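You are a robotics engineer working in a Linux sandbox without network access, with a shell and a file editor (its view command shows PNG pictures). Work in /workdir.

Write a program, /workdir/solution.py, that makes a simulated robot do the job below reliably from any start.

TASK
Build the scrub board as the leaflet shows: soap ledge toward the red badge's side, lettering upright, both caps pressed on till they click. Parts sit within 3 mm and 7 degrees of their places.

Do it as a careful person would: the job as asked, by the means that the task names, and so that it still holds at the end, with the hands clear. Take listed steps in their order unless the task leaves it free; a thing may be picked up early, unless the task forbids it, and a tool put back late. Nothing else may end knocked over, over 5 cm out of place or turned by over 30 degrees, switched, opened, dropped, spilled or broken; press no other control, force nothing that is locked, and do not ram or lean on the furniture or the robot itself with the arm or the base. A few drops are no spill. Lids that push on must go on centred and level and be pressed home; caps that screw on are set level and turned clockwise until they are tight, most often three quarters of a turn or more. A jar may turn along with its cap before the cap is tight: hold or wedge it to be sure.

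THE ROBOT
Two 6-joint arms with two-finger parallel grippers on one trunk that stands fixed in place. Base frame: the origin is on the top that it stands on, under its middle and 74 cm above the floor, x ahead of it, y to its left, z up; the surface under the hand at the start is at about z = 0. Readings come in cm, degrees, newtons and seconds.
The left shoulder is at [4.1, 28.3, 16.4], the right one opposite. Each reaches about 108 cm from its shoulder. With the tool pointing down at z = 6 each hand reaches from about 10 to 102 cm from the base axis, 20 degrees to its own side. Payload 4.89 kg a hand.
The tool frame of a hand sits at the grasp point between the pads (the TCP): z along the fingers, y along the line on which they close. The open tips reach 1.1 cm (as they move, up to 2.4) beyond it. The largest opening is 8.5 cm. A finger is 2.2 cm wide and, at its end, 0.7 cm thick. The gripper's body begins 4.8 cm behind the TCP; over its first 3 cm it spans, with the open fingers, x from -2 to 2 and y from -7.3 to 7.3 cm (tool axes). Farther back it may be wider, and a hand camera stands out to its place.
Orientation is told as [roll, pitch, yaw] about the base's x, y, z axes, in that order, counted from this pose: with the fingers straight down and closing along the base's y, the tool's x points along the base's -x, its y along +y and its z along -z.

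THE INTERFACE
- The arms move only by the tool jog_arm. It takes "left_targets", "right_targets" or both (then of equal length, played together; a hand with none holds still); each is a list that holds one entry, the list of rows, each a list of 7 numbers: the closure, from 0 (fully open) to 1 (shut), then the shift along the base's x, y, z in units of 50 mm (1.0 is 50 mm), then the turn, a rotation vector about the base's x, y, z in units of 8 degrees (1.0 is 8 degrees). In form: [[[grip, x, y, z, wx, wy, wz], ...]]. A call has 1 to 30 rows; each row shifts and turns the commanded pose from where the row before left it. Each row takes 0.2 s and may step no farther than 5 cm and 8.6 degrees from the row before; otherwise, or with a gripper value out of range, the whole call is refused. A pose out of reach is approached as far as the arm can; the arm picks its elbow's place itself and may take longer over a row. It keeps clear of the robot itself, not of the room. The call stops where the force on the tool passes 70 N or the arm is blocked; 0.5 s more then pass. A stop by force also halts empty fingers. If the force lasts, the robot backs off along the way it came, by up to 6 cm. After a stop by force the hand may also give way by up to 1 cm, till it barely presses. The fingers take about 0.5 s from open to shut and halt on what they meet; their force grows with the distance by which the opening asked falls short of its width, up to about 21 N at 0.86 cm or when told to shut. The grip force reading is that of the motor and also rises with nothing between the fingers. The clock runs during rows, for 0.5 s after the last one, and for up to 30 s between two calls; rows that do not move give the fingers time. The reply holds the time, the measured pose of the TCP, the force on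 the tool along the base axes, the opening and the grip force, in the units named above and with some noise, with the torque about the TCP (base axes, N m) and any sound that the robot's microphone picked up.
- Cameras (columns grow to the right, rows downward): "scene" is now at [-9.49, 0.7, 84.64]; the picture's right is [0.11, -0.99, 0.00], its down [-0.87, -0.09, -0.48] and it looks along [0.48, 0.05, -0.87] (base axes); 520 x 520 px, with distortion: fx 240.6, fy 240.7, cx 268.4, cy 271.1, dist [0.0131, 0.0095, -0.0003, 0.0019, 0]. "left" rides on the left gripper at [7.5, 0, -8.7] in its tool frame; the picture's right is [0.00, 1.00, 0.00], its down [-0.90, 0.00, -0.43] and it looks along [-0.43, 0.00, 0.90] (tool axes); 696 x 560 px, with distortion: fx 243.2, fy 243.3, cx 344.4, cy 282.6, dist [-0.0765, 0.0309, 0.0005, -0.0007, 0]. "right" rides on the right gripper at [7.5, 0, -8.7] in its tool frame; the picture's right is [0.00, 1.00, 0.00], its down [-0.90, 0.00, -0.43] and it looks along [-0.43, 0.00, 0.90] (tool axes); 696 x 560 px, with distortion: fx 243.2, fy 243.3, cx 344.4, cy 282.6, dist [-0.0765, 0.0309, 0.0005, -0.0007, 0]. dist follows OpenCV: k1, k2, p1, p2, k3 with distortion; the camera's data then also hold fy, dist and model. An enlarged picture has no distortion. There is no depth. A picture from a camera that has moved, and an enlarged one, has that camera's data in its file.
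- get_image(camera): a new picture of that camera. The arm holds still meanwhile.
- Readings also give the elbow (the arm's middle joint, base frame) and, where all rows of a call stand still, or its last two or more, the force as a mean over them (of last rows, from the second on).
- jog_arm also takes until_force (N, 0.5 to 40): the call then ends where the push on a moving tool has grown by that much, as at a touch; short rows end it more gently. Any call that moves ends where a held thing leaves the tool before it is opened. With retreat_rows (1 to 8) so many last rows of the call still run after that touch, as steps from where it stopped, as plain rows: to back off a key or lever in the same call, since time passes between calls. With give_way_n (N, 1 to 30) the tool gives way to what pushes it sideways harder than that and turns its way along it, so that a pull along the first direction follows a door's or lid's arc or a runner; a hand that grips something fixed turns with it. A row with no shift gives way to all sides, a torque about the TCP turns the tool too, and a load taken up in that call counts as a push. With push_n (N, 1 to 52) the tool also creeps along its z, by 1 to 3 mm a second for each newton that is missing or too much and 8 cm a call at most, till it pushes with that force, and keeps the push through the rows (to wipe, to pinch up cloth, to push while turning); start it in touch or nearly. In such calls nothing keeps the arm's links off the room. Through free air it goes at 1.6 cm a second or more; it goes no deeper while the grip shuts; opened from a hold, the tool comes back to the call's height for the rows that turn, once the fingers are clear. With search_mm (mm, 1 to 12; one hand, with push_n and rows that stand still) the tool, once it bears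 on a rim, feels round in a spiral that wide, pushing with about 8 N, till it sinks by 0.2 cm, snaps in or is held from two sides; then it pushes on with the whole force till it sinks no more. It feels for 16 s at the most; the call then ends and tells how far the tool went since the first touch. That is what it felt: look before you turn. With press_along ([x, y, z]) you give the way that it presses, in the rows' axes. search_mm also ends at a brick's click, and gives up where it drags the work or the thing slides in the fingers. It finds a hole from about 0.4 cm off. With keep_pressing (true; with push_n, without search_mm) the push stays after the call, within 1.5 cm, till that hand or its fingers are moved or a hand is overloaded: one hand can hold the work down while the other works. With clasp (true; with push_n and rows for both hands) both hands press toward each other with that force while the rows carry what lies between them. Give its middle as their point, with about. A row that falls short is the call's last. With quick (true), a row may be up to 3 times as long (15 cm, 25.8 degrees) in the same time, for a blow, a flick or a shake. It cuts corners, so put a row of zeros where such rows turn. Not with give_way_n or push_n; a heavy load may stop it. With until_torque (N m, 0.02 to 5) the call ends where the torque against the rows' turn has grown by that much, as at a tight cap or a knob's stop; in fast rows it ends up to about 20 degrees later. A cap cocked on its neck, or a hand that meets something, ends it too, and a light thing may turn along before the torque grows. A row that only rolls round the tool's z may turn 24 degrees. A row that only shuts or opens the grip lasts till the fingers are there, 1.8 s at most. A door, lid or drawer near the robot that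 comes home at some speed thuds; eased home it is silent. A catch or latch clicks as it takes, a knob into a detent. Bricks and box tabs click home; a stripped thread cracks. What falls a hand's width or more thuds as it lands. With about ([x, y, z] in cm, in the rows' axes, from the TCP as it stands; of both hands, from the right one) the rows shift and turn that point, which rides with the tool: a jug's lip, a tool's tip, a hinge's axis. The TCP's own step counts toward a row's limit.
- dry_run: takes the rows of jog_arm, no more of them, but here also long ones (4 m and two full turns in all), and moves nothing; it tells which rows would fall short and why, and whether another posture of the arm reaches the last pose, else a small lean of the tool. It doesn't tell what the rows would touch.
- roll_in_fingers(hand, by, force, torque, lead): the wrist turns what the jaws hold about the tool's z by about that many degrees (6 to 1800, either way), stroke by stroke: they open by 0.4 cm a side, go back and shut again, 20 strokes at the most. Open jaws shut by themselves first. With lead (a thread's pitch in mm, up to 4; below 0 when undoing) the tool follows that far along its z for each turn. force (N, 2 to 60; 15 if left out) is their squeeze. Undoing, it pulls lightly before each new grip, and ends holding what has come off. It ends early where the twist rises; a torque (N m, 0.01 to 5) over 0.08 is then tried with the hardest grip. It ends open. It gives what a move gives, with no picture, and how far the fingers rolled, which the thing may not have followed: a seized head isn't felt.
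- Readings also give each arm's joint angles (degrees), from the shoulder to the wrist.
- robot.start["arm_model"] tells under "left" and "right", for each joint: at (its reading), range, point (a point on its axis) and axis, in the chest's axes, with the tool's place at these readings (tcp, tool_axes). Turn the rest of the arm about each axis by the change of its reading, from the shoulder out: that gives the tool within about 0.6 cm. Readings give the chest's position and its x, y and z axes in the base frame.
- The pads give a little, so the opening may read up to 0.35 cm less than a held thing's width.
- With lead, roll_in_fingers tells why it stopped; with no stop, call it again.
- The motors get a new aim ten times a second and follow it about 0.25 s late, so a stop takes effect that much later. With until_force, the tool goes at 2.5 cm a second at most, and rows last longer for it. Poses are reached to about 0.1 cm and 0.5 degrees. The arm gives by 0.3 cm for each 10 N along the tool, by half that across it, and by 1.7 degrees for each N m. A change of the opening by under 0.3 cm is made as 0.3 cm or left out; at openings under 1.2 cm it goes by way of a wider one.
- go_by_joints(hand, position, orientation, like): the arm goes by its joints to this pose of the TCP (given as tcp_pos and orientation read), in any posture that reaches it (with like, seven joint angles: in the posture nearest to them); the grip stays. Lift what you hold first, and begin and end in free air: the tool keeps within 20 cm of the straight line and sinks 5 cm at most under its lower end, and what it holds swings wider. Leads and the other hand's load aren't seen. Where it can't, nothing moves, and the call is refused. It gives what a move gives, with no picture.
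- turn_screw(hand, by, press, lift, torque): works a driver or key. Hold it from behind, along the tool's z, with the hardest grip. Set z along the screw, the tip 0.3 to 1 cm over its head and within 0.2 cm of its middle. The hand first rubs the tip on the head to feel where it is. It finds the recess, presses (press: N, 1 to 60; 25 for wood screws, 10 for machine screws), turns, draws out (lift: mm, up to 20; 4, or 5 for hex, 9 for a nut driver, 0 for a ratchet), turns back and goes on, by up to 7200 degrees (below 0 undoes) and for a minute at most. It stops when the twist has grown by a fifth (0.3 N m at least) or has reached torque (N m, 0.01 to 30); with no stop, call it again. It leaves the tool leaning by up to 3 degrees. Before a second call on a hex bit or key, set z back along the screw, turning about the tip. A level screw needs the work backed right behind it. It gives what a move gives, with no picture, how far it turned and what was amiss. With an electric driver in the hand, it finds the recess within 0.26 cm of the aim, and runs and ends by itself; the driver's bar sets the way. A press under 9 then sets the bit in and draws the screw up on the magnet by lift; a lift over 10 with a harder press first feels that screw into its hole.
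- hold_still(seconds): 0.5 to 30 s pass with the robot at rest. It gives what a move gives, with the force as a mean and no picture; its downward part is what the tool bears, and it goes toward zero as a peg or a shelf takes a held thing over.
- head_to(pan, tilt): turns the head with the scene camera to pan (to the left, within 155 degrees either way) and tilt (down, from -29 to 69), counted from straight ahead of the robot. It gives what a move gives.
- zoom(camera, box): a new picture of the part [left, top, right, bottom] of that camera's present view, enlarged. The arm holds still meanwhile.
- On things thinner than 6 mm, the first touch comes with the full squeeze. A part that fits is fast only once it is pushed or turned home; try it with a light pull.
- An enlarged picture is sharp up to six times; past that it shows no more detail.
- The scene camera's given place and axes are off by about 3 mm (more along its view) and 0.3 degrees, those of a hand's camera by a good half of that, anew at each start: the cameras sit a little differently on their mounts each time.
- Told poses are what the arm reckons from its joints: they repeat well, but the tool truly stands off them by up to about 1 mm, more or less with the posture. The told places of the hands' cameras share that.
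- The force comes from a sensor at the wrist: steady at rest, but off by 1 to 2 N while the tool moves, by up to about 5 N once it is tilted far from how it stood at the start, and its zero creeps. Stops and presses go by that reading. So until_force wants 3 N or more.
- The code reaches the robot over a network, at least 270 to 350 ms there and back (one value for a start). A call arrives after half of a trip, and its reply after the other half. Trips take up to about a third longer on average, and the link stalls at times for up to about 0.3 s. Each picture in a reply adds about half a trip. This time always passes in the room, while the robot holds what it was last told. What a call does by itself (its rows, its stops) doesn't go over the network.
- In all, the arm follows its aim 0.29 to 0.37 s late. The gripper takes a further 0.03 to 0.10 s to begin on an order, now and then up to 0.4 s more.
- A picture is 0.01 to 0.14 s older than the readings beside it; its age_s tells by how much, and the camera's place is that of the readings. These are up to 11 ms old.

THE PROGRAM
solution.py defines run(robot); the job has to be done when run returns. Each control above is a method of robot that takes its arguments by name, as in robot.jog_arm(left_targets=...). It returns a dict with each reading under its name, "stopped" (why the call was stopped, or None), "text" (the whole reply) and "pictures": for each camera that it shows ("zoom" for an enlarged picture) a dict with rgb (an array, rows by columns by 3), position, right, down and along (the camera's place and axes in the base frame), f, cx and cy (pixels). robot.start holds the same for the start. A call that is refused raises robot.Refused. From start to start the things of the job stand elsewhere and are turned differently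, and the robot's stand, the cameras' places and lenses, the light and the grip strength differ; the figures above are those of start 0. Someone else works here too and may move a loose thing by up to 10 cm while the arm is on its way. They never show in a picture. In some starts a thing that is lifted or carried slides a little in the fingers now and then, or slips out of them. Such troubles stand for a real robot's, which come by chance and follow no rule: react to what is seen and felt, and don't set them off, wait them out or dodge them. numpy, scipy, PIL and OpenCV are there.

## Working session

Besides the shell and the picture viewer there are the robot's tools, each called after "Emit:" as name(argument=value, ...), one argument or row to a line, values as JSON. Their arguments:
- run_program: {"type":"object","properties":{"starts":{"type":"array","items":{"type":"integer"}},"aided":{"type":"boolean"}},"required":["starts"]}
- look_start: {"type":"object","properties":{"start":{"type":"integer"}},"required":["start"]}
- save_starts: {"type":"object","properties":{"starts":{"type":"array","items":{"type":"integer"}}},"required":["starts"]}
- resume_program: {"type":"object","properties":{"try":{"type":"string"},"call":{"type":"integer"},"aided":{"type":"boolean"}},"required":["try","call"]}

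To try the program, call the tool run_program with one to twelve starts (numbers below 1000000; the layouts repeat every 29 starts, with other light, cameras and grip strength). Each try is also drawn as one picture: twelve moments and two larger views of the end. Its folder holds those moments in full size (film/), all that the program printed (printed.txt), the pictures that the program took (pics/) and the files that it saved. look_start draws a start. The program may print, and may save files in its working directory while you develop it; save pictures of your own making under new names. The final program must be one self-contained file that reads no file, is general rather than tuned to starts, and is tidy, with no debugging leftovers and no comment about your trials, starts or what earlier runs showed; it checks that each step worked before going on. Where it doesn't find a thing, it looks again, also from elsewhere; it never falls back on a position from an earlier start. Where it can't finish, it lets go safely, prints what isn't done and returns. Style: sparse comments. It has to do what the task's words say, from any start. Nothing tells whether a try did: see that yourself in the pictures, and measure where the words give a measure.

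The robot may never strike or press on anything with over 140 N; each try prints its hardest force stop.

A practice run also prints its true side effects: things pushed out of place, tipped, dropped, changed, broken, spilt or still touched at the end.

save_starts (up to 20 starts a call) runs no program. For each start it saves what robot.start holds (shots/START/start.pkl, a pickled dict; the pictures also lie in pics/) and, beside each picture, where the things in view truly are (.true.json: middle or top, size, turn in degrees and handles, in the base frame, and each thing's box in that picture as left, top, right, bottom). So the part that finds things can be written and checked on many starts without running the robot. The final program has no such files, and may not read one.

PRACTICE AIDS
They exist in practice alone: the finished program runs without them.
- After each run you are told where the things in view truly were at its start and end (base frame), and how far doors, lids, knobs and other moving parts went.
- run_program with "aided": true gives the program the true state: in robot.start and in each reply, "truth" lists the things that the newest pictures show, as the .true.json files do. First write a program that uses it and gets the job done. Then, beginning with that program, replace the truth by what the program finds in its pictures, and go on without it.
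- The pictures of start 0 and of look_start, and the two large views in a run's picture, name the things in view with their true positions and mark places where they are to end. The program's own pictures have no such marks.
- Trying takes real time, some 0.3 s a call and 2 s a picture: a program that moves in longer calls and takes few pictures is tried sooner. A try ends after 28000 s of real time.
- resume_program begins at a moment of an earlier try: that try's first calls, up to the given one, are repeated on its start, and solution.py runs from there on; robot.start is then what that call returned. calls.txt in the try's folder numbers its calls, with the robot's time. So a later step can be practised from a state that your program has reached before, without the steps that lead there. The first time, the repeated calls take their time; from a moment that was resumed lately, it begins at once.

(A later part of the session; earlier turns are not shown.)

```bash
cd /workdir; cat src/f_job.py
```

```text
# ---------------------------------------------------------------- the robot

class Setback(Exception):
    """Something went other than planned; a new look round may put it right."""


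class Worker(Room):
    """Moves the arms and takes the pictures."""

    def __init__(self, robot):
        super().__init__(robot.start)
        self.robot, self.stopped, self.heard = robot, None, ''

    def call(self, control, **arguments):
        try:
            reply = getattr(self.robot, control)(**arguments)
        except self.robot.Refused as refusal:
            for arm in self.arms:
                arm.aim = arm.tool
            raise Setback(f'the robot refused: {refusal}') from refusal
        for arm in self.arms:
            if arm.name + '_tcp_pos' in reply:
                arm.read(reply)
        self.stopped, self.heard = reply['stopped'], self.heard + str(reply.get('heard', ''))
        for arm in self.arms:
            if arm.held and arm.opening < arm.width - 0.6:
                kind, arm.held, arm.aim = arm.held.kind, None, arm.tool
                raise Setback(f'the {kind} slipped out')
        return reply

    def follow(self, arm, path, **options):
        """Tells whether the hand got to the end of the path."""
        for first in range(0, len(path), 30):
            rows = []
            for T in path[first:first + 30]:
                rows.append([float(v) for v in (arm.closure, *(T - arm.aim)[:3, 3] / 5, *rotvec(arm.aim, T) / 8)])
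                arm.aim = T
            self.call('jog_arm', **{arm.name + '_targets': [rows]}, **options)
            if self.stopped or distance(arm.tool, arm.aim) > 1.5 or 'push_n' in options:
                arm.aim = arm.tool
                return False
        return True

    def move(self, arm, *stops, step=2.0, **options):
        legs = [straight(A, B, step, min(8.0, 8 * step)) for A, B in zip((arm.aim, *stops), stops)]
        return self.follow(arm, sum(legs, []), **options)

    def set_opening(self, arm, opening):
        arm.closure = float(np.clip(1 - opening / FULL_OPENING, 0, 1))
        self.follow(arm, [arm.aim] * 3)

    def go(self, arm, goal, opening=None, but=None):
        """Moves by a free way, with the other arm out of it. An empty hand takes the opening at the top."""
        path = self.way(arm, goal, max(opening or 0, arm.opening), but)
        if path is None and opening is not None and opening < arm.opening - 0.3:
            self.set_opening(arm, opening)
            path = self.way(arm, goal, opening, but)
        if path is None:
            raise Setback(f'no free way for the {arm.name} arm')
        if opening is not None:
            arm.closure = 1 - opening / FULL_OPENING
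        if not self.follow(arm, path):
            raise Setback(f'the {arm.name} arm was stopped: {self.stopped}')
        arm.aim = between(arm.aim, arm.tool, 0.5)

    def rise(self, arm, but=None):
        if arm.aim[2, 3] < TRAVEL_Z - 1:
            path = self.climb(arm, arm.aim, arm.opening, margin=0.0, but=but, load=arm.held)
            self.follow(arm, path or straight(arm.aim, at_height(arm.aim, TRAVEL_Z), 2.5))

    def park(self, arm, alone=False):
        """Takes the arm home; the other one first if that is in its way."""
        if distance(arm.aim, arm.home) > 2:
            if not alone and not self.way(arm, arm.home, arm.opening):
                self.park(self.other(arm), True)
            self.go(arm, arm.home)

    def look(self, arm, points=None):
        """A new view of the hand's camera, enlarged round the points if there are any."""
        if points is not None:
            wide = self.view(arm, arm.tool)
            size, pixels = np.array(wide.rgb.shape[1::-1]), wide.project(points)
            pixels = np.clip(pixels, 0, size)
            half = size * np.clip((np.ptp(pixels, axis=0) / size).max() * 0.55 + 0.02, 1 / 12, 0.5)
            middle = np.clip((pixels.min(0) + pixels.max(0)) / 2, half, size - half)
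            if half[0] < 0.4 * size[0]:
                reply = self.call('zoom', camera=arm.name, box=[int(v) for v in (*middle - half, *middle + half)])
                return self.view(arm, arm.tool, reply['pictures']['zoom'])
        picture = self.call('get_image', camera=arm.name)['pictures'][arm.name]
        return self.view(arm, arm.tool, picture)

    def look_from(self, eye, thing, points, arms=None, yaw=None):
        arms = arms or sorted(self.arms, key=lambda arm: -arm.side * thing.place[1])
        arm, T = self.viewpoint(arms, points, eye, thing, yaw)
        if arm is None:
            raise Setback(f'no place from which to see the {thing.kind}')
        self.park(self.other(arm))
        self.go(arm, T)
        return self.look(arm, np.vstack([points + step for step in grid([-1, 1], [-1, 1], [0])]))


# ---------------------------------------------------------------- the job

# Where the hands look round from: x, y toward the arm's own side, yaw.
SURVEYS = [[(47, 30, 0), (47, 8, 0), (24, 8, 0), (28, 26, 0)],
           [(30, 34, 70), (52, 22, -90), (38, 0, 90), (20, 14, -60)],
           [(56, 14, 0), (36, 16, 45), (18, 18, 0), (36, 40, -45)]]
MOST_SETBACKS = 20


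class Builder(Worker):
    def __init__(self, robot):
        super().__init__(robot)
        self.done = self.surveys = 0

    def survey(self):
        """Looks round with both hands, each time from other places, and finds all that is not yet built in."""
        views = []
        for arm in self.arms:
            self.park(self.other(arm))
            for x, y, yaw in SURVEYS[0] + (SURVEYS[1 + self.surveys % 2] if self.surveys else []):
                T = upright_tool(x, y * arm.side, TRAVEL_Z, yaw * arm.side)
                if self.way(arm, T, FULL_OPENING):
                    self.go(arm, T, FULL_OPENING)
                    views.append(self.look(arm))
            if arm.grey is None:
                arm.grey = table_colour([v for v in views if v.arm is arm])
        self.surveys += 1
        self.locate_fixed_things(views)
        while self.surveys > 1 and self.done < len(STEPS) and self.confirm_step(self.arms):
            pass
        self.locate_parts(views)

    def locate_fixed_things(self, views):
        board = self.board or find_board(views)
        if board is None or board.score < 0.4:
            raise Setback('the parts board is not in sight')
        self.board, self.fixtures = board, fixtures(*board.place[:2])
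        frame = self.frame and fit(self.frame, (0.3, 0.3, 0.05, 0.3, 0.3, 1.5), views)
        if frame and frame.score > SURE:
            self.frame = frame
        else:
            self.frame = None
            self.study_frame(find_frame(frame_shape(self.done), views, board), views)
        leaflet = find_leaflet(views, board)
        if leaflet and leaflet.score > 0.5:
            self.leaflet = leaflet

    def study_frame(self, frame, views):
        """Looks at the frame from both sides, which tells the badge's side and trues up the cameras."""
        if frame is None or frame.score < 0.4:
            raise Setback('the frame is not in sight')
        close = [self.look_from(frame.place + 8 * side * frame.T[:3, 1], frame, frame.corners, [arm], heading(frame.T) + yaw)
                 for arm in self.arms[::-1] for side, yaw in ((1, 0), (-1, 180))]
        adjust([frame, self.board], [(0.2, 0.2, 0.1, 0.5, 0.5, 0.5), (0.2, 0.2, 0.01, 0.01, 0.01, 0.5)],
               views + close, arms=self.arms)
        for T in sorted((frame.T, frame.T @ turn(Z, 180)), key=lambda T: -T[0, 1]) if frame.score > 0.5 else ():
            badge = apply(T, grid(np.linspace(-2.7, 2.7, 19), [-1.26], [2.1, 2.4, 2.7]))
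            view = self.look_from(frame.place - 19 * T[:3, 1], frame, badge)
            if colour_share('cap', badge, [view], [frame]) > 0.3:
                self.frame = frame.at(T)
                return
        raise Setback('the badge is not in sight')

    def locate_parts(self, views):
        """Finds the loose parts. Where too few of a kind are sure, the doubtful ones get a closer look."""
        self.loose, doubtful = [], []
        fixed, wanted = self.things(), collections.Counter(kind for kind, _ in STEPS[self.done:])
        charts = functools.cache(lambda height: Chart(views, floor_height(self.board, MAP) + height, fixed))
        self.bare = cv2.erode(cv2.blur(charts(1.1).evidence('table'), (3, 3)), np.ones((9, 9))) > 0.6
        for kind in filter(wanted.get, ('cap', 'ledge', 'wood', 'rail', 'panel', 'zinc')):
            found = (find_caps(views, fixed, charts) if kind == 'cap'
                     else find_bars(kind, wanted[kind], views, self.board, self.things(), charts))
            self.loose += [t for t in found[:wanted[kind]] if t.score > SURE]
            doubtful += [t for t in found[:wanted[kind] + 2] if t not in self.loose]
        for part in sorted(doubtful, key=lambda t: -t.score):
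            missing = sum(t.kind == part.kind for t in self.loose) < wanted[part.kind]
            if missing and all(t.gap(body_points(part)).mean() > 0.5 for t in self.loose):
                self.inspect(part)

    def inspect(self, part):
        """Looks closely at a part from two sides. Gives its new fit, or None if it is not there, and the views."""
        others, across = self.things(part), unit(np.cross(Z, part.T[:3, 0])) if part.kind != 'cap' else Y
        views = [self.look_from(part.place + 13 * side * across, part, part.corners) for side in (1, -1)]
        if part.kind == 'cap':
            seen = fit_cap(part.place, views, self.board, others)
        else:
            rolls = [roll for *_, some in LIES[part.kind] for roll in some]
            seen = fit_bar(part.kind, *part.place[:2], heading(part.T), rolls, views, self.board, others, True)
        self.loose = [t for t in self.loose if t is not part]
        if seen.score < (0.35 if part.kind == 'cap' else 0.47):
            return None, views
        if part.kind == 'panel':
            up = lettering_up(seen, views, others)
            if abs(up) < 0.1:
                return None, views
            seen.T = seen.T if up > 0 else seen.T @ turn(Y, 180)
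        self.loose.append(seen)
        return seen, views

    def take(self, arm, part, grasp, opening, views=()):
        """Closes the hand on a part, after a last look from close by."""
        self.go(arm, grasp_pose(part, grasp) @ BACK_OFF, opening, part)
        view, others = self.look(arm), self.things(part)
        if fit(part, (0.2, 0.2, 0.2, 2, 2, 2), [view], others).score < 0.42:
            raise Setback(f'the {part.kind} is no longer where it was')
        goal = grasp_pose(fit(part, (0.15, 0.15, 0.1, 2, 1, 1), [*views, view], others), grasp)
        self.move(arm, goal @ shift(z=-3.5), step=1.0)
        if not self.move(arm, goal, step=0.4, until_force=5):
            self.follow(arm, [arm.aim @ shift(z=-0.25)])
        if distance(arm.tool, goal) < 0.7:
            self.set_opening(arm, 0)
        if distance(arm.tool, goal) > 0.7 or not -0.5 < arm.opening - grasp.width < 0.3:
            self.set_opening(arm, opening)
            self.move(arm, arm.aim @ BACK_OFF, step=1.5)
            raise Setback(f'the grip on the {part.kind} failed')
        arm.held, arm.width = part.at(inv(grasp.T)), grasp.width
        self.loose = [t for t in self.loose if t is not part]

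    def check_hold(self, arm, views):
        """Measures how the part sits in the hand."""
        kind = arm.held.kind
        load, others = arm.load(), self.things()
        closing = np.abs(arm.held.T[1, :3])
        if kind == 'cap':
            load.T = pose(load.place, axes_from(load.T[:3, 2], np.cross(arm.tool[:3, 1], load.T[:3, 2])))
            closing = Y
        doubt = np.hstack([0.03 + 0.2 * (1 - closing), 0.4 + 2 * closing])
        seen = fit(load, doubt, views, others)
        if seen.score < SURE:
            swung = [load.at(arm.tool @ turn(Y, a) @ inv(arm.tool) @ load.T) for a in range(-30, 31, 6)]
            other = best_of(fit(t, doubt * (1 + 1.5 * (doubt == doubt[:3].max())), views, others) for t in swung)
            seen = other if other.score > seen.score + 0.04 else seen
        if seen.score < 0.3:
            raise Setback(f'the {kind} is not seen in the hand')
        arm.held = seen.at(inv(arm.tool) @ seen.T)
        arm.held.score = seen.score

    def release(self, arm):
        self.set_opening(arm, arm.width + 1.6)
        part, arm.held, arm.source = arm.load(), None, None
        return part

    def set_down(self, arm):
        self.park(self.other(arm))
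        goal = self.plan_set_down(arm)
        goal = arm.source if goal is None else goal
        if goal is None:
            raise Setback(f'no free spot for the {arm.held.kind}')
        self.go(arm, shift(z=2) @ goal)
        return self.lay_down(arm, goal[2, 3] - 0.1)

    def lay_down(self, arm, lowest):
        self.move(arm, at_height(arm.aim, lowest), step=0.25, until_force=3)
        part = self.release(arm)
        self.loose.append(part)
        self.move(arm, arm.aim @ shift(z=-4), step=1.0)
        self.rise(arm, part)
        return part

    def hand_over(self, giver, seat):
        taker = self.other(giver)
        self.park(taker)
        plan = self.plan_handover(giver, seat)
        if plan is None:
            raise Setback(f'no room to turn the {giver.held.kind}')
        self.go(giver, plan[0])
        view = self.look(giver)
        self.check_hold(giver, [view])
        self.take(taker, giver.load(), plan[1], plan[1].width + 2, [view])
        self.release(giver)
        self.move(giver, giver.aim @ BACK_OFF, step=1.0)
        self.park(giver)
        return taker

    def pick(self, part, seat=None):
        """Picks the part up, if need be after dragging it out. Gives the arm that holds it, or None if there is no way."""
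        for _ in range(3):
            seen, views = self.inspect(part)
            if seen is None:
                raise Setback(f'the {part.kind} is not where it was')
            plan = self.plan_pick(seen, seat) or self.plan_drag(seen)
            if plan is None:
                break
            arm = plan.arm
            self.park(self.other(arm))
            self.take(arm, seen, plan.grasp, plan.opening, views)
            arm.source = arm.aim
            if plan.drag is None:
                self.rise(arm)
                return arm
            self.move(arm, SKIM @ arm.source, step=0.4)
            self.move(arm, SKIM @ plan.drag @ arm.source, step=0.5, until_force=8)
            part = self.lay_down(arm, arm.source[2, 3] - BOARD_TOP)
        return None

    def put_aside(self, part):
        arm = self.pick(part)
        return arm and self.set_down(arm)

    def fetch(self, kind, seat):
        """Picks up the handiest part of this kind; parts that lie in its way are put aside."""
        for _ in range(4):
            parts = [t for t in self.loose if t.kind == kind]
            if len(parts) > 1 and kind != 'cap':
                parts.sort(key=lambda t: getattr(self.plan_pick(t, seat), 'cost', 99) - 5 * t.score)
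            arm = next(filter(None, (self.pick(t, seat) for t in parts)), None)
            if arm or not parts:
                return arm
            gaps = {t: min(p.gap(apply(t.T, t.shape.skin)).min() for p in parts) for t in self.loose if t.kind != kind}
            if not any(self.put_aside(t) for t in sorted(gaps, key=gaps.get) if gaps[t] < 7):
                break
        return None

    def regrip(self, arm, seat):
        if arm.held.kind == 'cap' or any(lean(look @ inv(arm.held.T)) < 50 for look in same_looks(arm.held.kind)):
            return self.pick(self.set_down(arm), seat)
        return self.hand_over(arm, seat)

    def side_views(self, holder):
        """What the other hand sees of the frame's top, shifted so that the frame lies where the holder sees it."""
        view = self.look(self.other(holder), apply(self.frame.T, grid([-11, 11], [-2, 2], [17, 29])))
        seen = fit(self.frame, (0.15, 0.15, 0.1, 0.1, 0.1, 0.2), [view], [holder.load()])
        view.told = self.frame.T @ inv(seen.T) @ view.told
        view.correct()
        return [view] if seen.score > 0.4 else []

    def track_frame(self, arm, views):
        views[-1].blockers.append(arm.load())
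        frame = fit(self.frame, (0.25, 0.25, 0.04, 0.3, 0.1, 1.0), views)
        views[-1].blockers.pop()
        if frame.score < 0.35:
            raise Setback('the frame is no longer where it was')
        self.frame = frame

    def over_seat(self, arm, seated, height, aside=0.0):
        return self.frame.T @ shift(0, aside, height) @ seated @ inv(arm.held.T)

    def insert(self, arm, seat):
        """Lines the held part up with the frame, lowers it as far as the hand can go, and lets it go.
        Tells whether that worked."""
        def plan():
            return self.seating(arm, arm.held.kind, inv(arm.held.T), arm.width, seat)

        if not plan():
            return False
        entry, watcher, up = entry_height(arm.held.kind, seat), self.other(arm), self.frame.T[:3, 2]
        beside = self.over_seat(arm, plan()[0], entry, math.copysign(5, (inv(self.frame.T) @ arm.aim)[1, 3]))
        self.go(arm, at_height(beside, max(TRAVEL_Z, beside[2, 3])))
        first = self.look(arm)
        self.track_frame(arm, [first])
        self.check_hold(arm, [first])
        first.blockers.append(arm.load())
        for attempt in range(3):
            if not plan():
                break
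            self.go(arm, self.over_seat(arm, plan()[0], entry + 0.3))
            post = None if attempt else self.lookout(arm, arm.aim, seat)
            if post is not None:
                self.go(watcher, post)
            view = self.look(arm)
            self.track_frame(arm, [first, view])
            self.check_hold(arm, [view, *self.side_views(arm)])
            if plan():
                seated, lowest = plan()
                top = self.over_seat(arm, seated, entry + 1.5)
                went_in = self.lower(arm, seated, lowest, entry)
                if went_in:
                    self.release(arm)
                self.move(arm, shift(*up * ((top - arm.aim)[:3, 3] @ up)) @ arm.aim)
                if went_in:
                    break
        return arm.held is None

    def lower(self, arm, seated, lowest, entry):
        """Tells whether the part went in. It is checked once its ends should be in the frame."""
        def descend(*stops, step=0.25, force=4):
            self.move(arm, *stops, step=step, until_force=force)
            return (inv(self.frame.T @ shift(*seated[:3, 3])) @ arm.load().T)[2, 3]

        inside, kind = entry - ENTRY_GAP - 1.2, arm.held.kind
        if kind == 'cap':
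            return descend(self.over_seat(arm, seated, entry), self.over_seat(arm, seated, 0), step=0.2) < entry - ENTRY_GAP - 0.25
        stops = [self.over_seat(arm, seated, h) for h in (entry, inside)] if kind == 'rail' else self.way_in(arm, seated)
        if descend(*stops, force=5 if kind == 'rail' else 9) > inside + 0.3:
            return False
        self.check_hold(arm, [self.look(arm), *self.side_views(arm)])
        if np.abs(apply(inv(self.frame.T), arm.load().corners)[:, 2].reshape(2, 4).min(1)
                  - (seated[2, 3] + inside + SHAPES[kind].bounds[0, 2])).max() > 0.7:
            return False
        goal = self.over_seat(arm, seated, lowest or -0.1)
        return any(descend(goal, step=0.5, force=force) < lowest + 0.4 for force in (4, 7))

    def press_cap(self, seat, arms):
        """Presses the cap with the shut fingertips; tells whether it clicked."""
        above = self.frame.T @ shift(*seat) @ shift(z=1.05 + tip_reach(0) + 1.5)
        options = [(arm, above @ turn(Z, yaw) @ DOWN) for arm in arms for yaw in range(0, 360, 30)]
        options = [(arm, T) for arm, T in options if self.is_free(arm, T, 0, rival=self.parked(arm))]
        if not options:
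            return False
        arm, T = min(options, key=lambda o: distance(o[0].aim, o[1]) + abs(o[0].twist(o[1]) - o[0].twist(o[0].aim)) / 30)
        self.park(self.other(arm))
        self.go(arm, T @ shift(z=-2), 0)
        self.set_opening(arm, 0)
        self.move(arm, T, step=1)
        self.move(arm, T @ shift(z=1.8), step=0.2, until_force=4)
        for force in (16, 26, 36):
            if not self.clicked():
                self.follow(arm, [arm.aim] * 8, push_n=force)
        self.move(arm, arm.aim @ shift(z=-4), step=1)
        return self.clicked()

    def clicked(self):
        return 'snap' in self.heard or 'click' in self.heard

    def is_seated(self, arms):
        """Looks from the side, and in doubt from the other side too, whether the part of this step is in its seat."""
        kind, seat = STEPS[self.done]
        part = Thing(kind, self.frame.T @ shift(*seat))
        points = np.vstack([part.corners, apply(part.T, 3 * np.vstack([np.eye(3), -np.eye(3)]))])
        near = -1 if kind == 'ledge' else np.sign(-self.frame.T[0, 1])
        for side in (near, -near):
            view = self.look_from(part.place + 14 * side * self.frame.T[:3, 1], self.frame, points, arms)
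            frame = fit(Thing('frame', self.frame.T, frame_shape(self.done + 1)), (0.08, 0.1, 0.05, 0.2, 0.1, 0.4), [view])
            if shows_seated(view, self.frame if kind == 'cap' else self.frame.at(frame.T), kind, seat):
                return True
        return False

    def clear_the_way(self):
        """Moves aside those parts that the frame would shut in after the next step."""
        now, later = self.frame, Thing('frame', self.frame.T, frame_shape(self.done + 1))
        for part in [t for t in self.loose if now.gap(t.corners).min() < 8]:
            self.frame = later
            blocked = self.plan_pick(part) is None
            self.frame = now
            if blocked and self.plan_pick(part):
                self.put_aside(part)

    def do_step(self):
        kind, seat = STEPS[self.done]
        self.clear_the_way()
        arm, self.heard = self.fetch(kind, seat), ''
        for tries in range(7):
            if arm is None or tries == 6:
                raise Setback(f'the {kind} does not go in' if arm else f'no {kind} can be picked up')
            if self.insert(arm, seat):
                break
            arm = self.regrip(arm, seat)
        if not self.confirm_step([arm]):
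            raise Setback(f'the {kind} is not in its seat')

    def confirm_step(self, arms):
        """Goes on to the next step if the part of this one is in its seat. A cap is pressed home first."""
        kind, seat = STEPS[self.done]
        if not self.is_seated(arms):
            return False
        if kind == 'cap' and not (self.clicked() or self.press_cap(seat, arms)):
            raise Setback('the cap did not click')
        self.done, self.heard = self.done + 1, ''
        self.frame = Thing('frame', self.frame.T, frame_shape(self.done))
        return True

    def let_go(self):
        for arm in self.arms:
            self.rise(arm)
        for arm in self.arms:
            if arm.held:
                self.set_down(arm)

    def build(self):
        setbacks, lost = 0, True
        while self.done < len(STEPS) and setbacks < MOST_SETBACKS:
            try:
                if lost:
                    self.let_go()
                    self.survey()
                    lost = False
                else:
                    self.do_step()
            except Setback as setback:
                print(f'Step {self.done + 1}: {setback}.')
                setbacks, lost = setbacks + 1, True

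    def finish(self):
        self.let_go()
        for arm in self.arms:
            self.park(arm)


def run(robot):
    builder = Builder(robot)
    builder.build()
    try:
        builder.finish()
    except Setback as setback:
        print(f'At the end: {setback}.')
    missing = [kind for kind, _ in STEPS[builder.done:]]
    print('Not done: ' + ', '.join(missing) if missing else 'The scrub board is built.')
```

```bash
cd /workdir; cat src/a_base.py src/b_shapes.py
```

```text
"""Builds the scrub board: 4 zinc slats, 3 wooden slats, soap ledge, head panel, crown rail, 2 caps.

Lengths are in cm and angles in degrees. A pose is a 4 x 4 matrix in the base frame.
"""
import collections
import copy
import functools
import itertools
import math

import cv2
import numpy as np
from scipy.spatial.transform import Rotation

X, Y, Z = np.eye(3)


# ---------------------------------------------------------------- geometry

def unit(v):
    return np.asarray(v, float) / (np.linalg.norm(v) + 1e-12)


def pose(place=(0, 0, 0), axes=None):
    T = np.eye(4)
    T[:3, 3] = place
    if axes is not None:
        T[:3, :3] = axes
    return T


def shift(x=0.0, y=0.0, z=0.0):
    return pose((x, y, z))


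def turn(axis, angle):
    return pose(axes=Rotation.from_rotvec(np.asarray(axis, float) * angle, degrees=True).as_matrix())


def inv(T):
    return pose(-T[:3, :3].T @ T[:3, 3], T[:3, :3].T)


def apply(T, points):
    return np.asarray(points, float) @ T[:3, :3].T + T[:3, 3]


def rotvec(A, B):
    """The turn about the base axes that leads from pose A to pose B."""
    return Rotation.from_matrix(B[:3, :3] @ A[:3, :3].T).as_rotvec(degrees=True)


def angle(u, v):
    return math.degrees(math.acos(np.clip(unit(u) @ unit(v), -1, 1)))


def distance(A, B):
    return float(np.linalg.norm(A[:3, 3] - B[:3, 3]))


def at_height(T, z):
    return pose((T[0, 3], T[1, 3], z), T[:3, :3])


def flat(x, y, z, yaw):
    return shift(x, y, z) @ turn(Z, yaw)


def heading(T):
    return math.degrees(math.atan2(T[1, 0], T[0, 0]))


def axes_from(z, x):
    z = unit(z)
    x = unit(x - z * (x @ z))
    return np.column_stack([x, np.cross(z, x), z])


def box(x0, x1, y0, y1, z0, z1):
    return np.array([sorted((x0, x1)), sorted((y0, y1)), sorted((z0, z1))], float).T


def box_distance(points, boxes):
    """Signed distance of each point from the nearest box."""
    q = np.abs(points[:, None] - boxes.mean(1)) - (boxes[:, 1] - boxes[:, 0]) / 2
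    return (np.linalg.norm(np.maximum(q, 0), axis=-1) + np.minimum(q.max(-1), 0)).min(1)


def box_surface(b, step):
    grids = [np.linspace(lo, hi, max(2, math.ceil((hi - lo) / step) + 1)) for lo, hi in b.T]
    points = np.stack(np.meshgrid(*grids, indexing='ij'), -1).reshape(-1, 3)
    return points[box_distance(points, b[None]) > -1e-6]


def hidden_by(points, eye, boxes, grow):
    """Which points the boxes hide from the eye."""
    d = (eye - points + 1e-9)[:, None]
    t0, t1 = (boxes[:, 0] - grow - points[:, None]) / d, (boxes[:, 1] + grow - points[:, None]) / d
    near, far = np.minimum(t0, t1).max(-1), np.maximum(t0, t1).min(-1)
    return ((near < far) & (far > 0) & (near < 1)).any(1)


def grid(xs, ys, zs):
    return np.stack(np.meshgrid(xs, ys, zs, indexing='ij'), -1).reshape(-1, 3).astype(float)


def between(A, B, share):
    return pose(A[:3, 3] + (B - A)[:3, 3] * share, turn(rotvec(A, B), share)[:3, :3] @ A[:3, :3])


def straight(A, B, step=4.0, swing=8.0):
    n = max(1, math.ceil(distance(A, B) / step), math.ceil(np.linalg.norm(rotvec(A, B)) / swing))
    return [between(A, B, k / n) for k in range(1, n + 1)]


# ---------------------------------------------------------------- the arms

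DOWN = turn(Y, 180)
TRAVEL_Z = 33.5
FULL_OPENING = 8.5
WRIST_BACK = 24.2
UPPER_ARM, MOVING, WRIST = slice(0, 18), slice(8, None), slice(34, None)


def upright_tool(x, y, z, yaw=0.0):
    return flat(x, y, z, yaw) @ DOWN


def camera_pose(picture):
    return pose(picture['position'], np.column_stack([picture[k] for k in ('right', 'down', 'along')]))


def tip_reach(opening):
    return 2.5 - 1.4 * (max(opening - 2.0, 0) / 6.5) ** 2


def hand_boxes(opening):
    """Boxes that enclose the hand, in its tool frame: fingers first, then body, camera and side box."""
    g, tip = opening / 2, tip_reach(opening)
    boxes = []
    for s in (-1, 1):
        boxes += [box(-1.1, 1.1, s * g, s * (g + 0.7), tip - 3.8, tip),
                  box(-0.9, 0.9, s * (g + 0.6), s * (g + 1.3), tip - 4.4, tip - 0.6),
                  box(-1.95, 1.95, s * g, s * (g + 3.2), -5.0, tip - 4.0),
                  box(-1.5, 1.5, s * (g + 2), s * min(g + 4.8, 7.4), -9.5, tip - 6.0),
                  box(-1.5, 1.5, s * 3, s * 7.1, -9.5, -5.6)]
    return np.array(boxes + [box(-2, 2, -4.3, 4.3, -8, -4.7), box(-3.8, 3.8, -3.8, 3.8, -15, -7.8),
                             box(-5.3, -3, -1.65, 1.65, -12, -8.15), box(3.5, 9.8, -1.3, 1.3, -11.9, -8.1)])


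class Arm:
    """One arm with its elbow up: where its links lie for a tool pose, and routes between poses."""

    def __init__(self, name, start):
        self.name = name
        self.side = 1 if name == 'left' else -1
        self.base = np.add(start['arm_model'][name]['point'][0], start['chest position'])
        self.home = upright_tool(self.base[0] + 32, self.base[1] + 3 * self.side, TRAVEL_Z)
        self.held = self.source = None
        self.closure, self.width, self.spheres = 0.0, 0.0, self.links(self.home)
        self.read(start)
        self.aim = self.tool
        self.picture = start['pictures'][name]
        self.mount = inv(self.tool) @ camera_pose(self.picture)
        self.camera_fix, self.grey = np.zeros(6), None

    def read(self, reply):
        axes = Rotation.from_euler('xyz', reply[self.name + '_orientation'], degrees=True).as_matrix()
        self.tool = pose(reply[self.name + '_tcp_pos'], axes @ DOWN[:3, :3])
        self.opening = reply[self.name + '_grip_width']
        links = self.links(self.tool)
        if links is not None:
            self.spheres = links

    def load(self):
        return self.held.at(self.tool @ self.held.T)

    def wrist(self, place, z):
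        """The wrist's middle, the normal of the arm's plane and the axis of the second wrist joint."""
        middle = place - WRIST_BACK * z
        v = middle[:2] - self.base[:2]
        radius = np.linalg.norm(v)
        if radius < 15:
            return None
        a = math.atan2(v[1], v[0]) + self.side * math.asin(13.4 / radius)
        normal = np.array([-math.sin(a), math.cos(a), 0])
        axis = np.cross(z, normal)
        return (middle, normal, unit(axis)) if np.linalg.norm(axis) > 0.4 else None

    def twist(self, T):
        wrist = self.wrist(T[:3, 3], T[:3, 2])
        return None if wrist is None else math.degrees(math.atan2(wrist[2] @ -T[:3, 1], wrist[2] @ -T[:3, 0]))

    def links(self, T):
        """Spheres (x, y, z, radius) along the links from the shoulder out, or None out of reach."""
        wrist = self.wrist(T[:3, 3], T[:3, 2])
        if wrist is None or abs(self.twist(T)) > 171:
            return None
        middle, normal, axis = wrist
        ahead, inward = np.cross(normal, Z), -self.side * normal
        second = middle - 10 * axis
        first = second - 12.7 * inward
        r, h = (first - self.base) @ ahead, first[2] - self.base[2]
        span = math.hypot(r, h)
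        if not 12.5 < span < 79.5:
            return None
        a = math.atan2(h, r) + math.acos((span ** 2 + 42.5 ** 2 - 39.2 ** 2) / (85 * span))
        if a > math.radians(170):
            return None
        elbow = self.base + 42.5 * (math.cos(a) * ahead + math.sin(a) * Z)
        chain = [(self.base - 16 * Z, self.base + 2 * Z, 7.0, 4), (self.base, self.base + 15 * inward, 6.2, 4),
                 (self.base + 13.8 * inward, elbow + 13.8 * inward, 5.6, 10), (elbow + 15 * inward, elbow, 6.2, 4),
                 (elbow, first, 4.6, 12), (first - 2 * inward, second, 4.4, 6), (second, middle, 4.4, 4),
                 (middle - 2 * T[:3, 2], middle + 8 * T[:3, 2], 4.2, 5)]
        return np.vstack([np.column_stack([np.linspace(p, q, n), np.full(n, size)]) for p, q, size, n in chain])

    def route(self, A, B):
        """Poses from A to B round the arm's base, with the last joint kept off its limit."""
        twists = self.twist(A), self.twist(B)
        if None in twists:
            return None
        ends = [T[:3, 3] - self.base for T in (A, B)]
        polar = [np.array([math.hypot(*v[:2]), math.atan2(v[1], v[0]), v[2]]) for v in ends]
        lean = Rotation.align_vectors([B[:3, 2]], [A[:3, 2]])[0].as_rotvec(degrees=True)
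        for n in (1, 2, 3, 4, 6, 8, 11, 14, 18, 23, 30, 38, 48, 60):
            path = [A]
            for s in np.arange(1, n + 1) / n:
                r, a, h = polar[0] + s * (polar[1] - polar[0])
                place = self.base + (r * math.cos(a), r * math.sin(a), h)
                z = turn(lean, s)[:3, :3] @ A[:3, 2]
                wrist = self.wrist(place, z)
                if wrist is None:
                    return None
                path.append(pose(place, axes_from(z, -wrist[2])) @ turn(Z, -twists[0] - s * (twists[1] - twists[0])))
                if distance(*path[-2:]) > 4.2 or np.linalg.norm(rotvec(*path[-2:])) > 8.2:
                    break
            else:
                return path[1:]
        return None


# ---------------------------------------------------------------- shapes

def edge(p, q, first, second, sharp=True, step=0.5, least=4):
    """Points along an edge: place, direction, the normals of its two faces, and whether it is sharp."""
    p, q = np.array(p, float), np.array(q, float)
    n = int(np.clip(np.linalg.norm(q - p) / step, least, 24))
    places = p + np.outer((np.arange(n) + 0.5) / n, q - p)
    return np.hstack([places, np.tile([*unit(q - p), *first, *second, sharp], (n, 1))])


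def box_edges(boxes):
    edges = []
    for b, k, i, j in itertools.product(boxes, range(3), (0, 1), (0, 1)):
        a, c = (k + 1) % 3, (k + 2) % 3
        p, q = b.copy()
        p[a] = q[a] = b[i, a]
        p[c] = q[c] = b[j, c]
        first, second = np.eye(3)[a] * (2 * i - 1), np.eye(3)[c] * (2 * j - 1)
        e = edge(p, q, first, second)
        beside = [box_distance(e[:, :3] + 0.02 * d, boxes) for d in (first - second, second - first)]
        edges.append(e[np.minimum(*beside) > 0])
    return edges


def painted(x, y, z0, z1):
    """A rectangle on the upright face at y."""
    corners, normal = grid([-x, x], [y], [z0, z1])[[0, 1, 3, 2]], Y * np.sign(y)
    return np.vstack([edge(p, q, normal, normal) for p, q in zip(corners, np.roll(corners, -1, 0))])


def turned(profile, x=0.0, sharp=False, n=24):
    """Edges of a round body about z, from its outline as (radius, z) going up."""
    edges = []
    slopes = [unit((b[1] - a[1], a[0] - b[0])) for a, b in zip(profile, profile[1:])]
    for a in np.arange(n) * 2 * np.pi / n:
        out, before, after = (np.array([math.cos(t), math.sin(t), 0]) for t in a + np.array([0, -1, 1]) * np.pi / n)
        points = [x * X + r * out + z * Z for r, z in profile]
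        for k, (s, c) in enumerate(slopes):
            if s > 0.1:
                edges.append(edge(*points[k:k + 2], s * before + c * Z, s * after + c * Z, False, 0.3, 2))
            if k:
                below = slopes[k - 1][0] * out + slopes[k - 1][1] * Z
                edges.append([[*points[k], *np.cross(Z, out), *below, *(s * out + c * Z), sharp]])
    return np.vstack(edges)


class Shape:
    """Boxes that enclose a thing, and the edges by which it is found. x is its length and z its up."""

    def __init__(self, solid=(), marks=(), envelope=(), filling=()):
        self.drawn, self.marks = np.reshape(solid, (-1, 2, 3)), marks
        self.solid = np.reshape([*solid, *filling], (-1, 2, 3))
        self.boxes = np.array([*self.solid, *envelope])
        self.bounds = np.array([self.boxes[:, 0].min(0), self.boxes[:, 1].max(0)])

    def edges(self):
        return np.vstack([*box_edges(self.drawn), *self.marks])

    def skin(self):
        points = np.vstack([box_surface(b, 0.8) for b in self.boxes])
        return points[box_distance(points, self.boxes) > -0.05]


@functools.cache
def hand_shape(opening):
    return Shape(envelope=hand_boxes(opening))


def centred(x, y, z):
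    return box(-x, x, -y, y, -z, z)


def slat_shape(face, rib):
    return Shape([centred(8, 0.27, 1), centred(7.3, face, 1), centred(7.3, 0.65, rib)])


@functools.cache
def frame_shape(steps_done):
    solid, marks, dowels = [box(-8.12, 8.12, -1.2, 1.2, 1.3, BAR_TOP)], [], []
    for s in (-1, 1):
        solid += [box(s * 8.12, s * 10.21, -1.2, 1.2, 1.25, POST_TOP), box(s * 7.22, s * 10.39, -6.2, 6.2, 0, 1.25)]
        for t in (-1, 1):
            solid += [box(s * 7.41, s * 8.12, t * 0.34, t * 1.2, 1.25, POST_TOP - 0.6),
                      box(s * 7.41, s * 8.12, t * 0.55, t * 1.2, POST_TOP - 0.6, POST_TOP)]
        dowels.append(box(s * DOWEL - 0.5, s * DOWEL + 0.5, -0.5, 0.5, POST_TOP, DOWEL_TOP))
        marks.append(turned([(0.5, POST_TOP), (0.5, DOWEL_TOP - 0.25), (0.33, DOWEL_TOP), (0, DOWEL_TOP)], s * DOWEL))
    filling = [b + seat for kind, seat in STEPS[:steps_done] for b in SHAPES[kind].boxes]
    return Shape(solid, marks, dowels, filling)


def panel_shape():
    border = [painted(x, y, -z, z) for y in (-0.6, 0.6) for x, z in ((6.87, 1.8), (6.68, 1.61))]
    return Shape([centred(8, 0.27, 2.2), centred(7.3, 0.6, 2.2)], border)


def rail_shape():
    holes = np.vstack([turned([(0.7, 0.7), (0.6, 0.7), (0, 0.7)], s * DOWEL, True, 16) for s in (-1, 1)])
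    return Shape([centred(10.8, 1.5, 0.7)], [holes, holes * np.append(np.tile([1, 1, -1], 4), 1)])


BOARD_TOP, BAR_TOP, POST_TOP, DOWEL_TOP, DOWEL = 0.9, 3.5, 23.55, 26.2, 9.17
CAP_OUTLINE = [(0, -1.05), (1.1, -1.05), (1.1, 0.55), (0.5, 1.05), (0, 1.05)]
PEGS = [box(x - 0.5, x + 0.5, y - 0.4, y + 0.4, BOARD_TOP, 1.8) for x in (-28.1, -16.3) for y in (10, 12)]
SHAPES = {
    'zinc': slat_shape(0.53, 0.68),
    'wood': slat_shape(0.44, 0.5),
    'ledge': Shape([box(-8, 8, -0.27, 0.27, -0.7, 0.65), box(-7.28, 7.28, -2.98, 0.62, -0.7, 0.65),
                    box(-7.28, 7.28, -2.98, -2.6, -0.7, 1.2)]),
    'panel': panel_shape(),
    'rail': rail_shape(),
    'cap': Shape(marks=[turned(CAP_OUTLINE, n=32)], envelope=[centred(1.1, 1.1, 1.05)]),
    'board': Shape([box(-32, 32, -13.47, 13.47, 0, 0.8)], envelope=[box(-32, 32, -13.5, 13.5, 0.8, BOARD_TOP), *PEGS]),
    'leaflet': Shape(marks=[painted(21, -0.01, 0, 30)], envelope=[box(-21, 21, 0, 17, 0, 30)]),
}

# The leaflet's steps, with each part's seat in the frame. The badge is on the frame's -y side.
STEPS = [*(('zinc', (0, 0, z)) for z in (4.5, 6.5, 8.5, 10.5)), *(('wood', (0, 0, z)) for z in (12.5, 14.5, 16.5)),
         ('ledge', (0, 0, 18.2)), ('panel', (0, 0, 21.05)), ('rail', (0, 0, 24.25)),
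         ('cap', (DOWEL, 0, 26.0)), ('cap', (-DOWEL, 0, 26.0))]


class Thing:
    def __init__(self, kind, T, shape=None):
        self.kind, self.T, self.shape, self.score = kind, T, shape or SHAPES[kind], 0.0

    def at(self, T):
        return Thing(self.kind, T, self.shape)

    @property
    def place(self):
        return apply(self.T, self.shape.bounds.mean(0))

    @property
    def corners(self):
        return apply(self.T, grid(*self.shape.bounds.T))

    def gap(self, points):
        return box_distance(apply(inv(self.T), points), self.shape.boxes)

    def is_clear_of(self, points, margin):
        local = apply(inv(self.T), points)
        near = box_distance(local, self.shape.bounds[None]) < margin
        return not near.any() or (box_distance(local[near], self.shape.boxes) >= np.broadcast_to(margin, near.shape)[near]).all()
```

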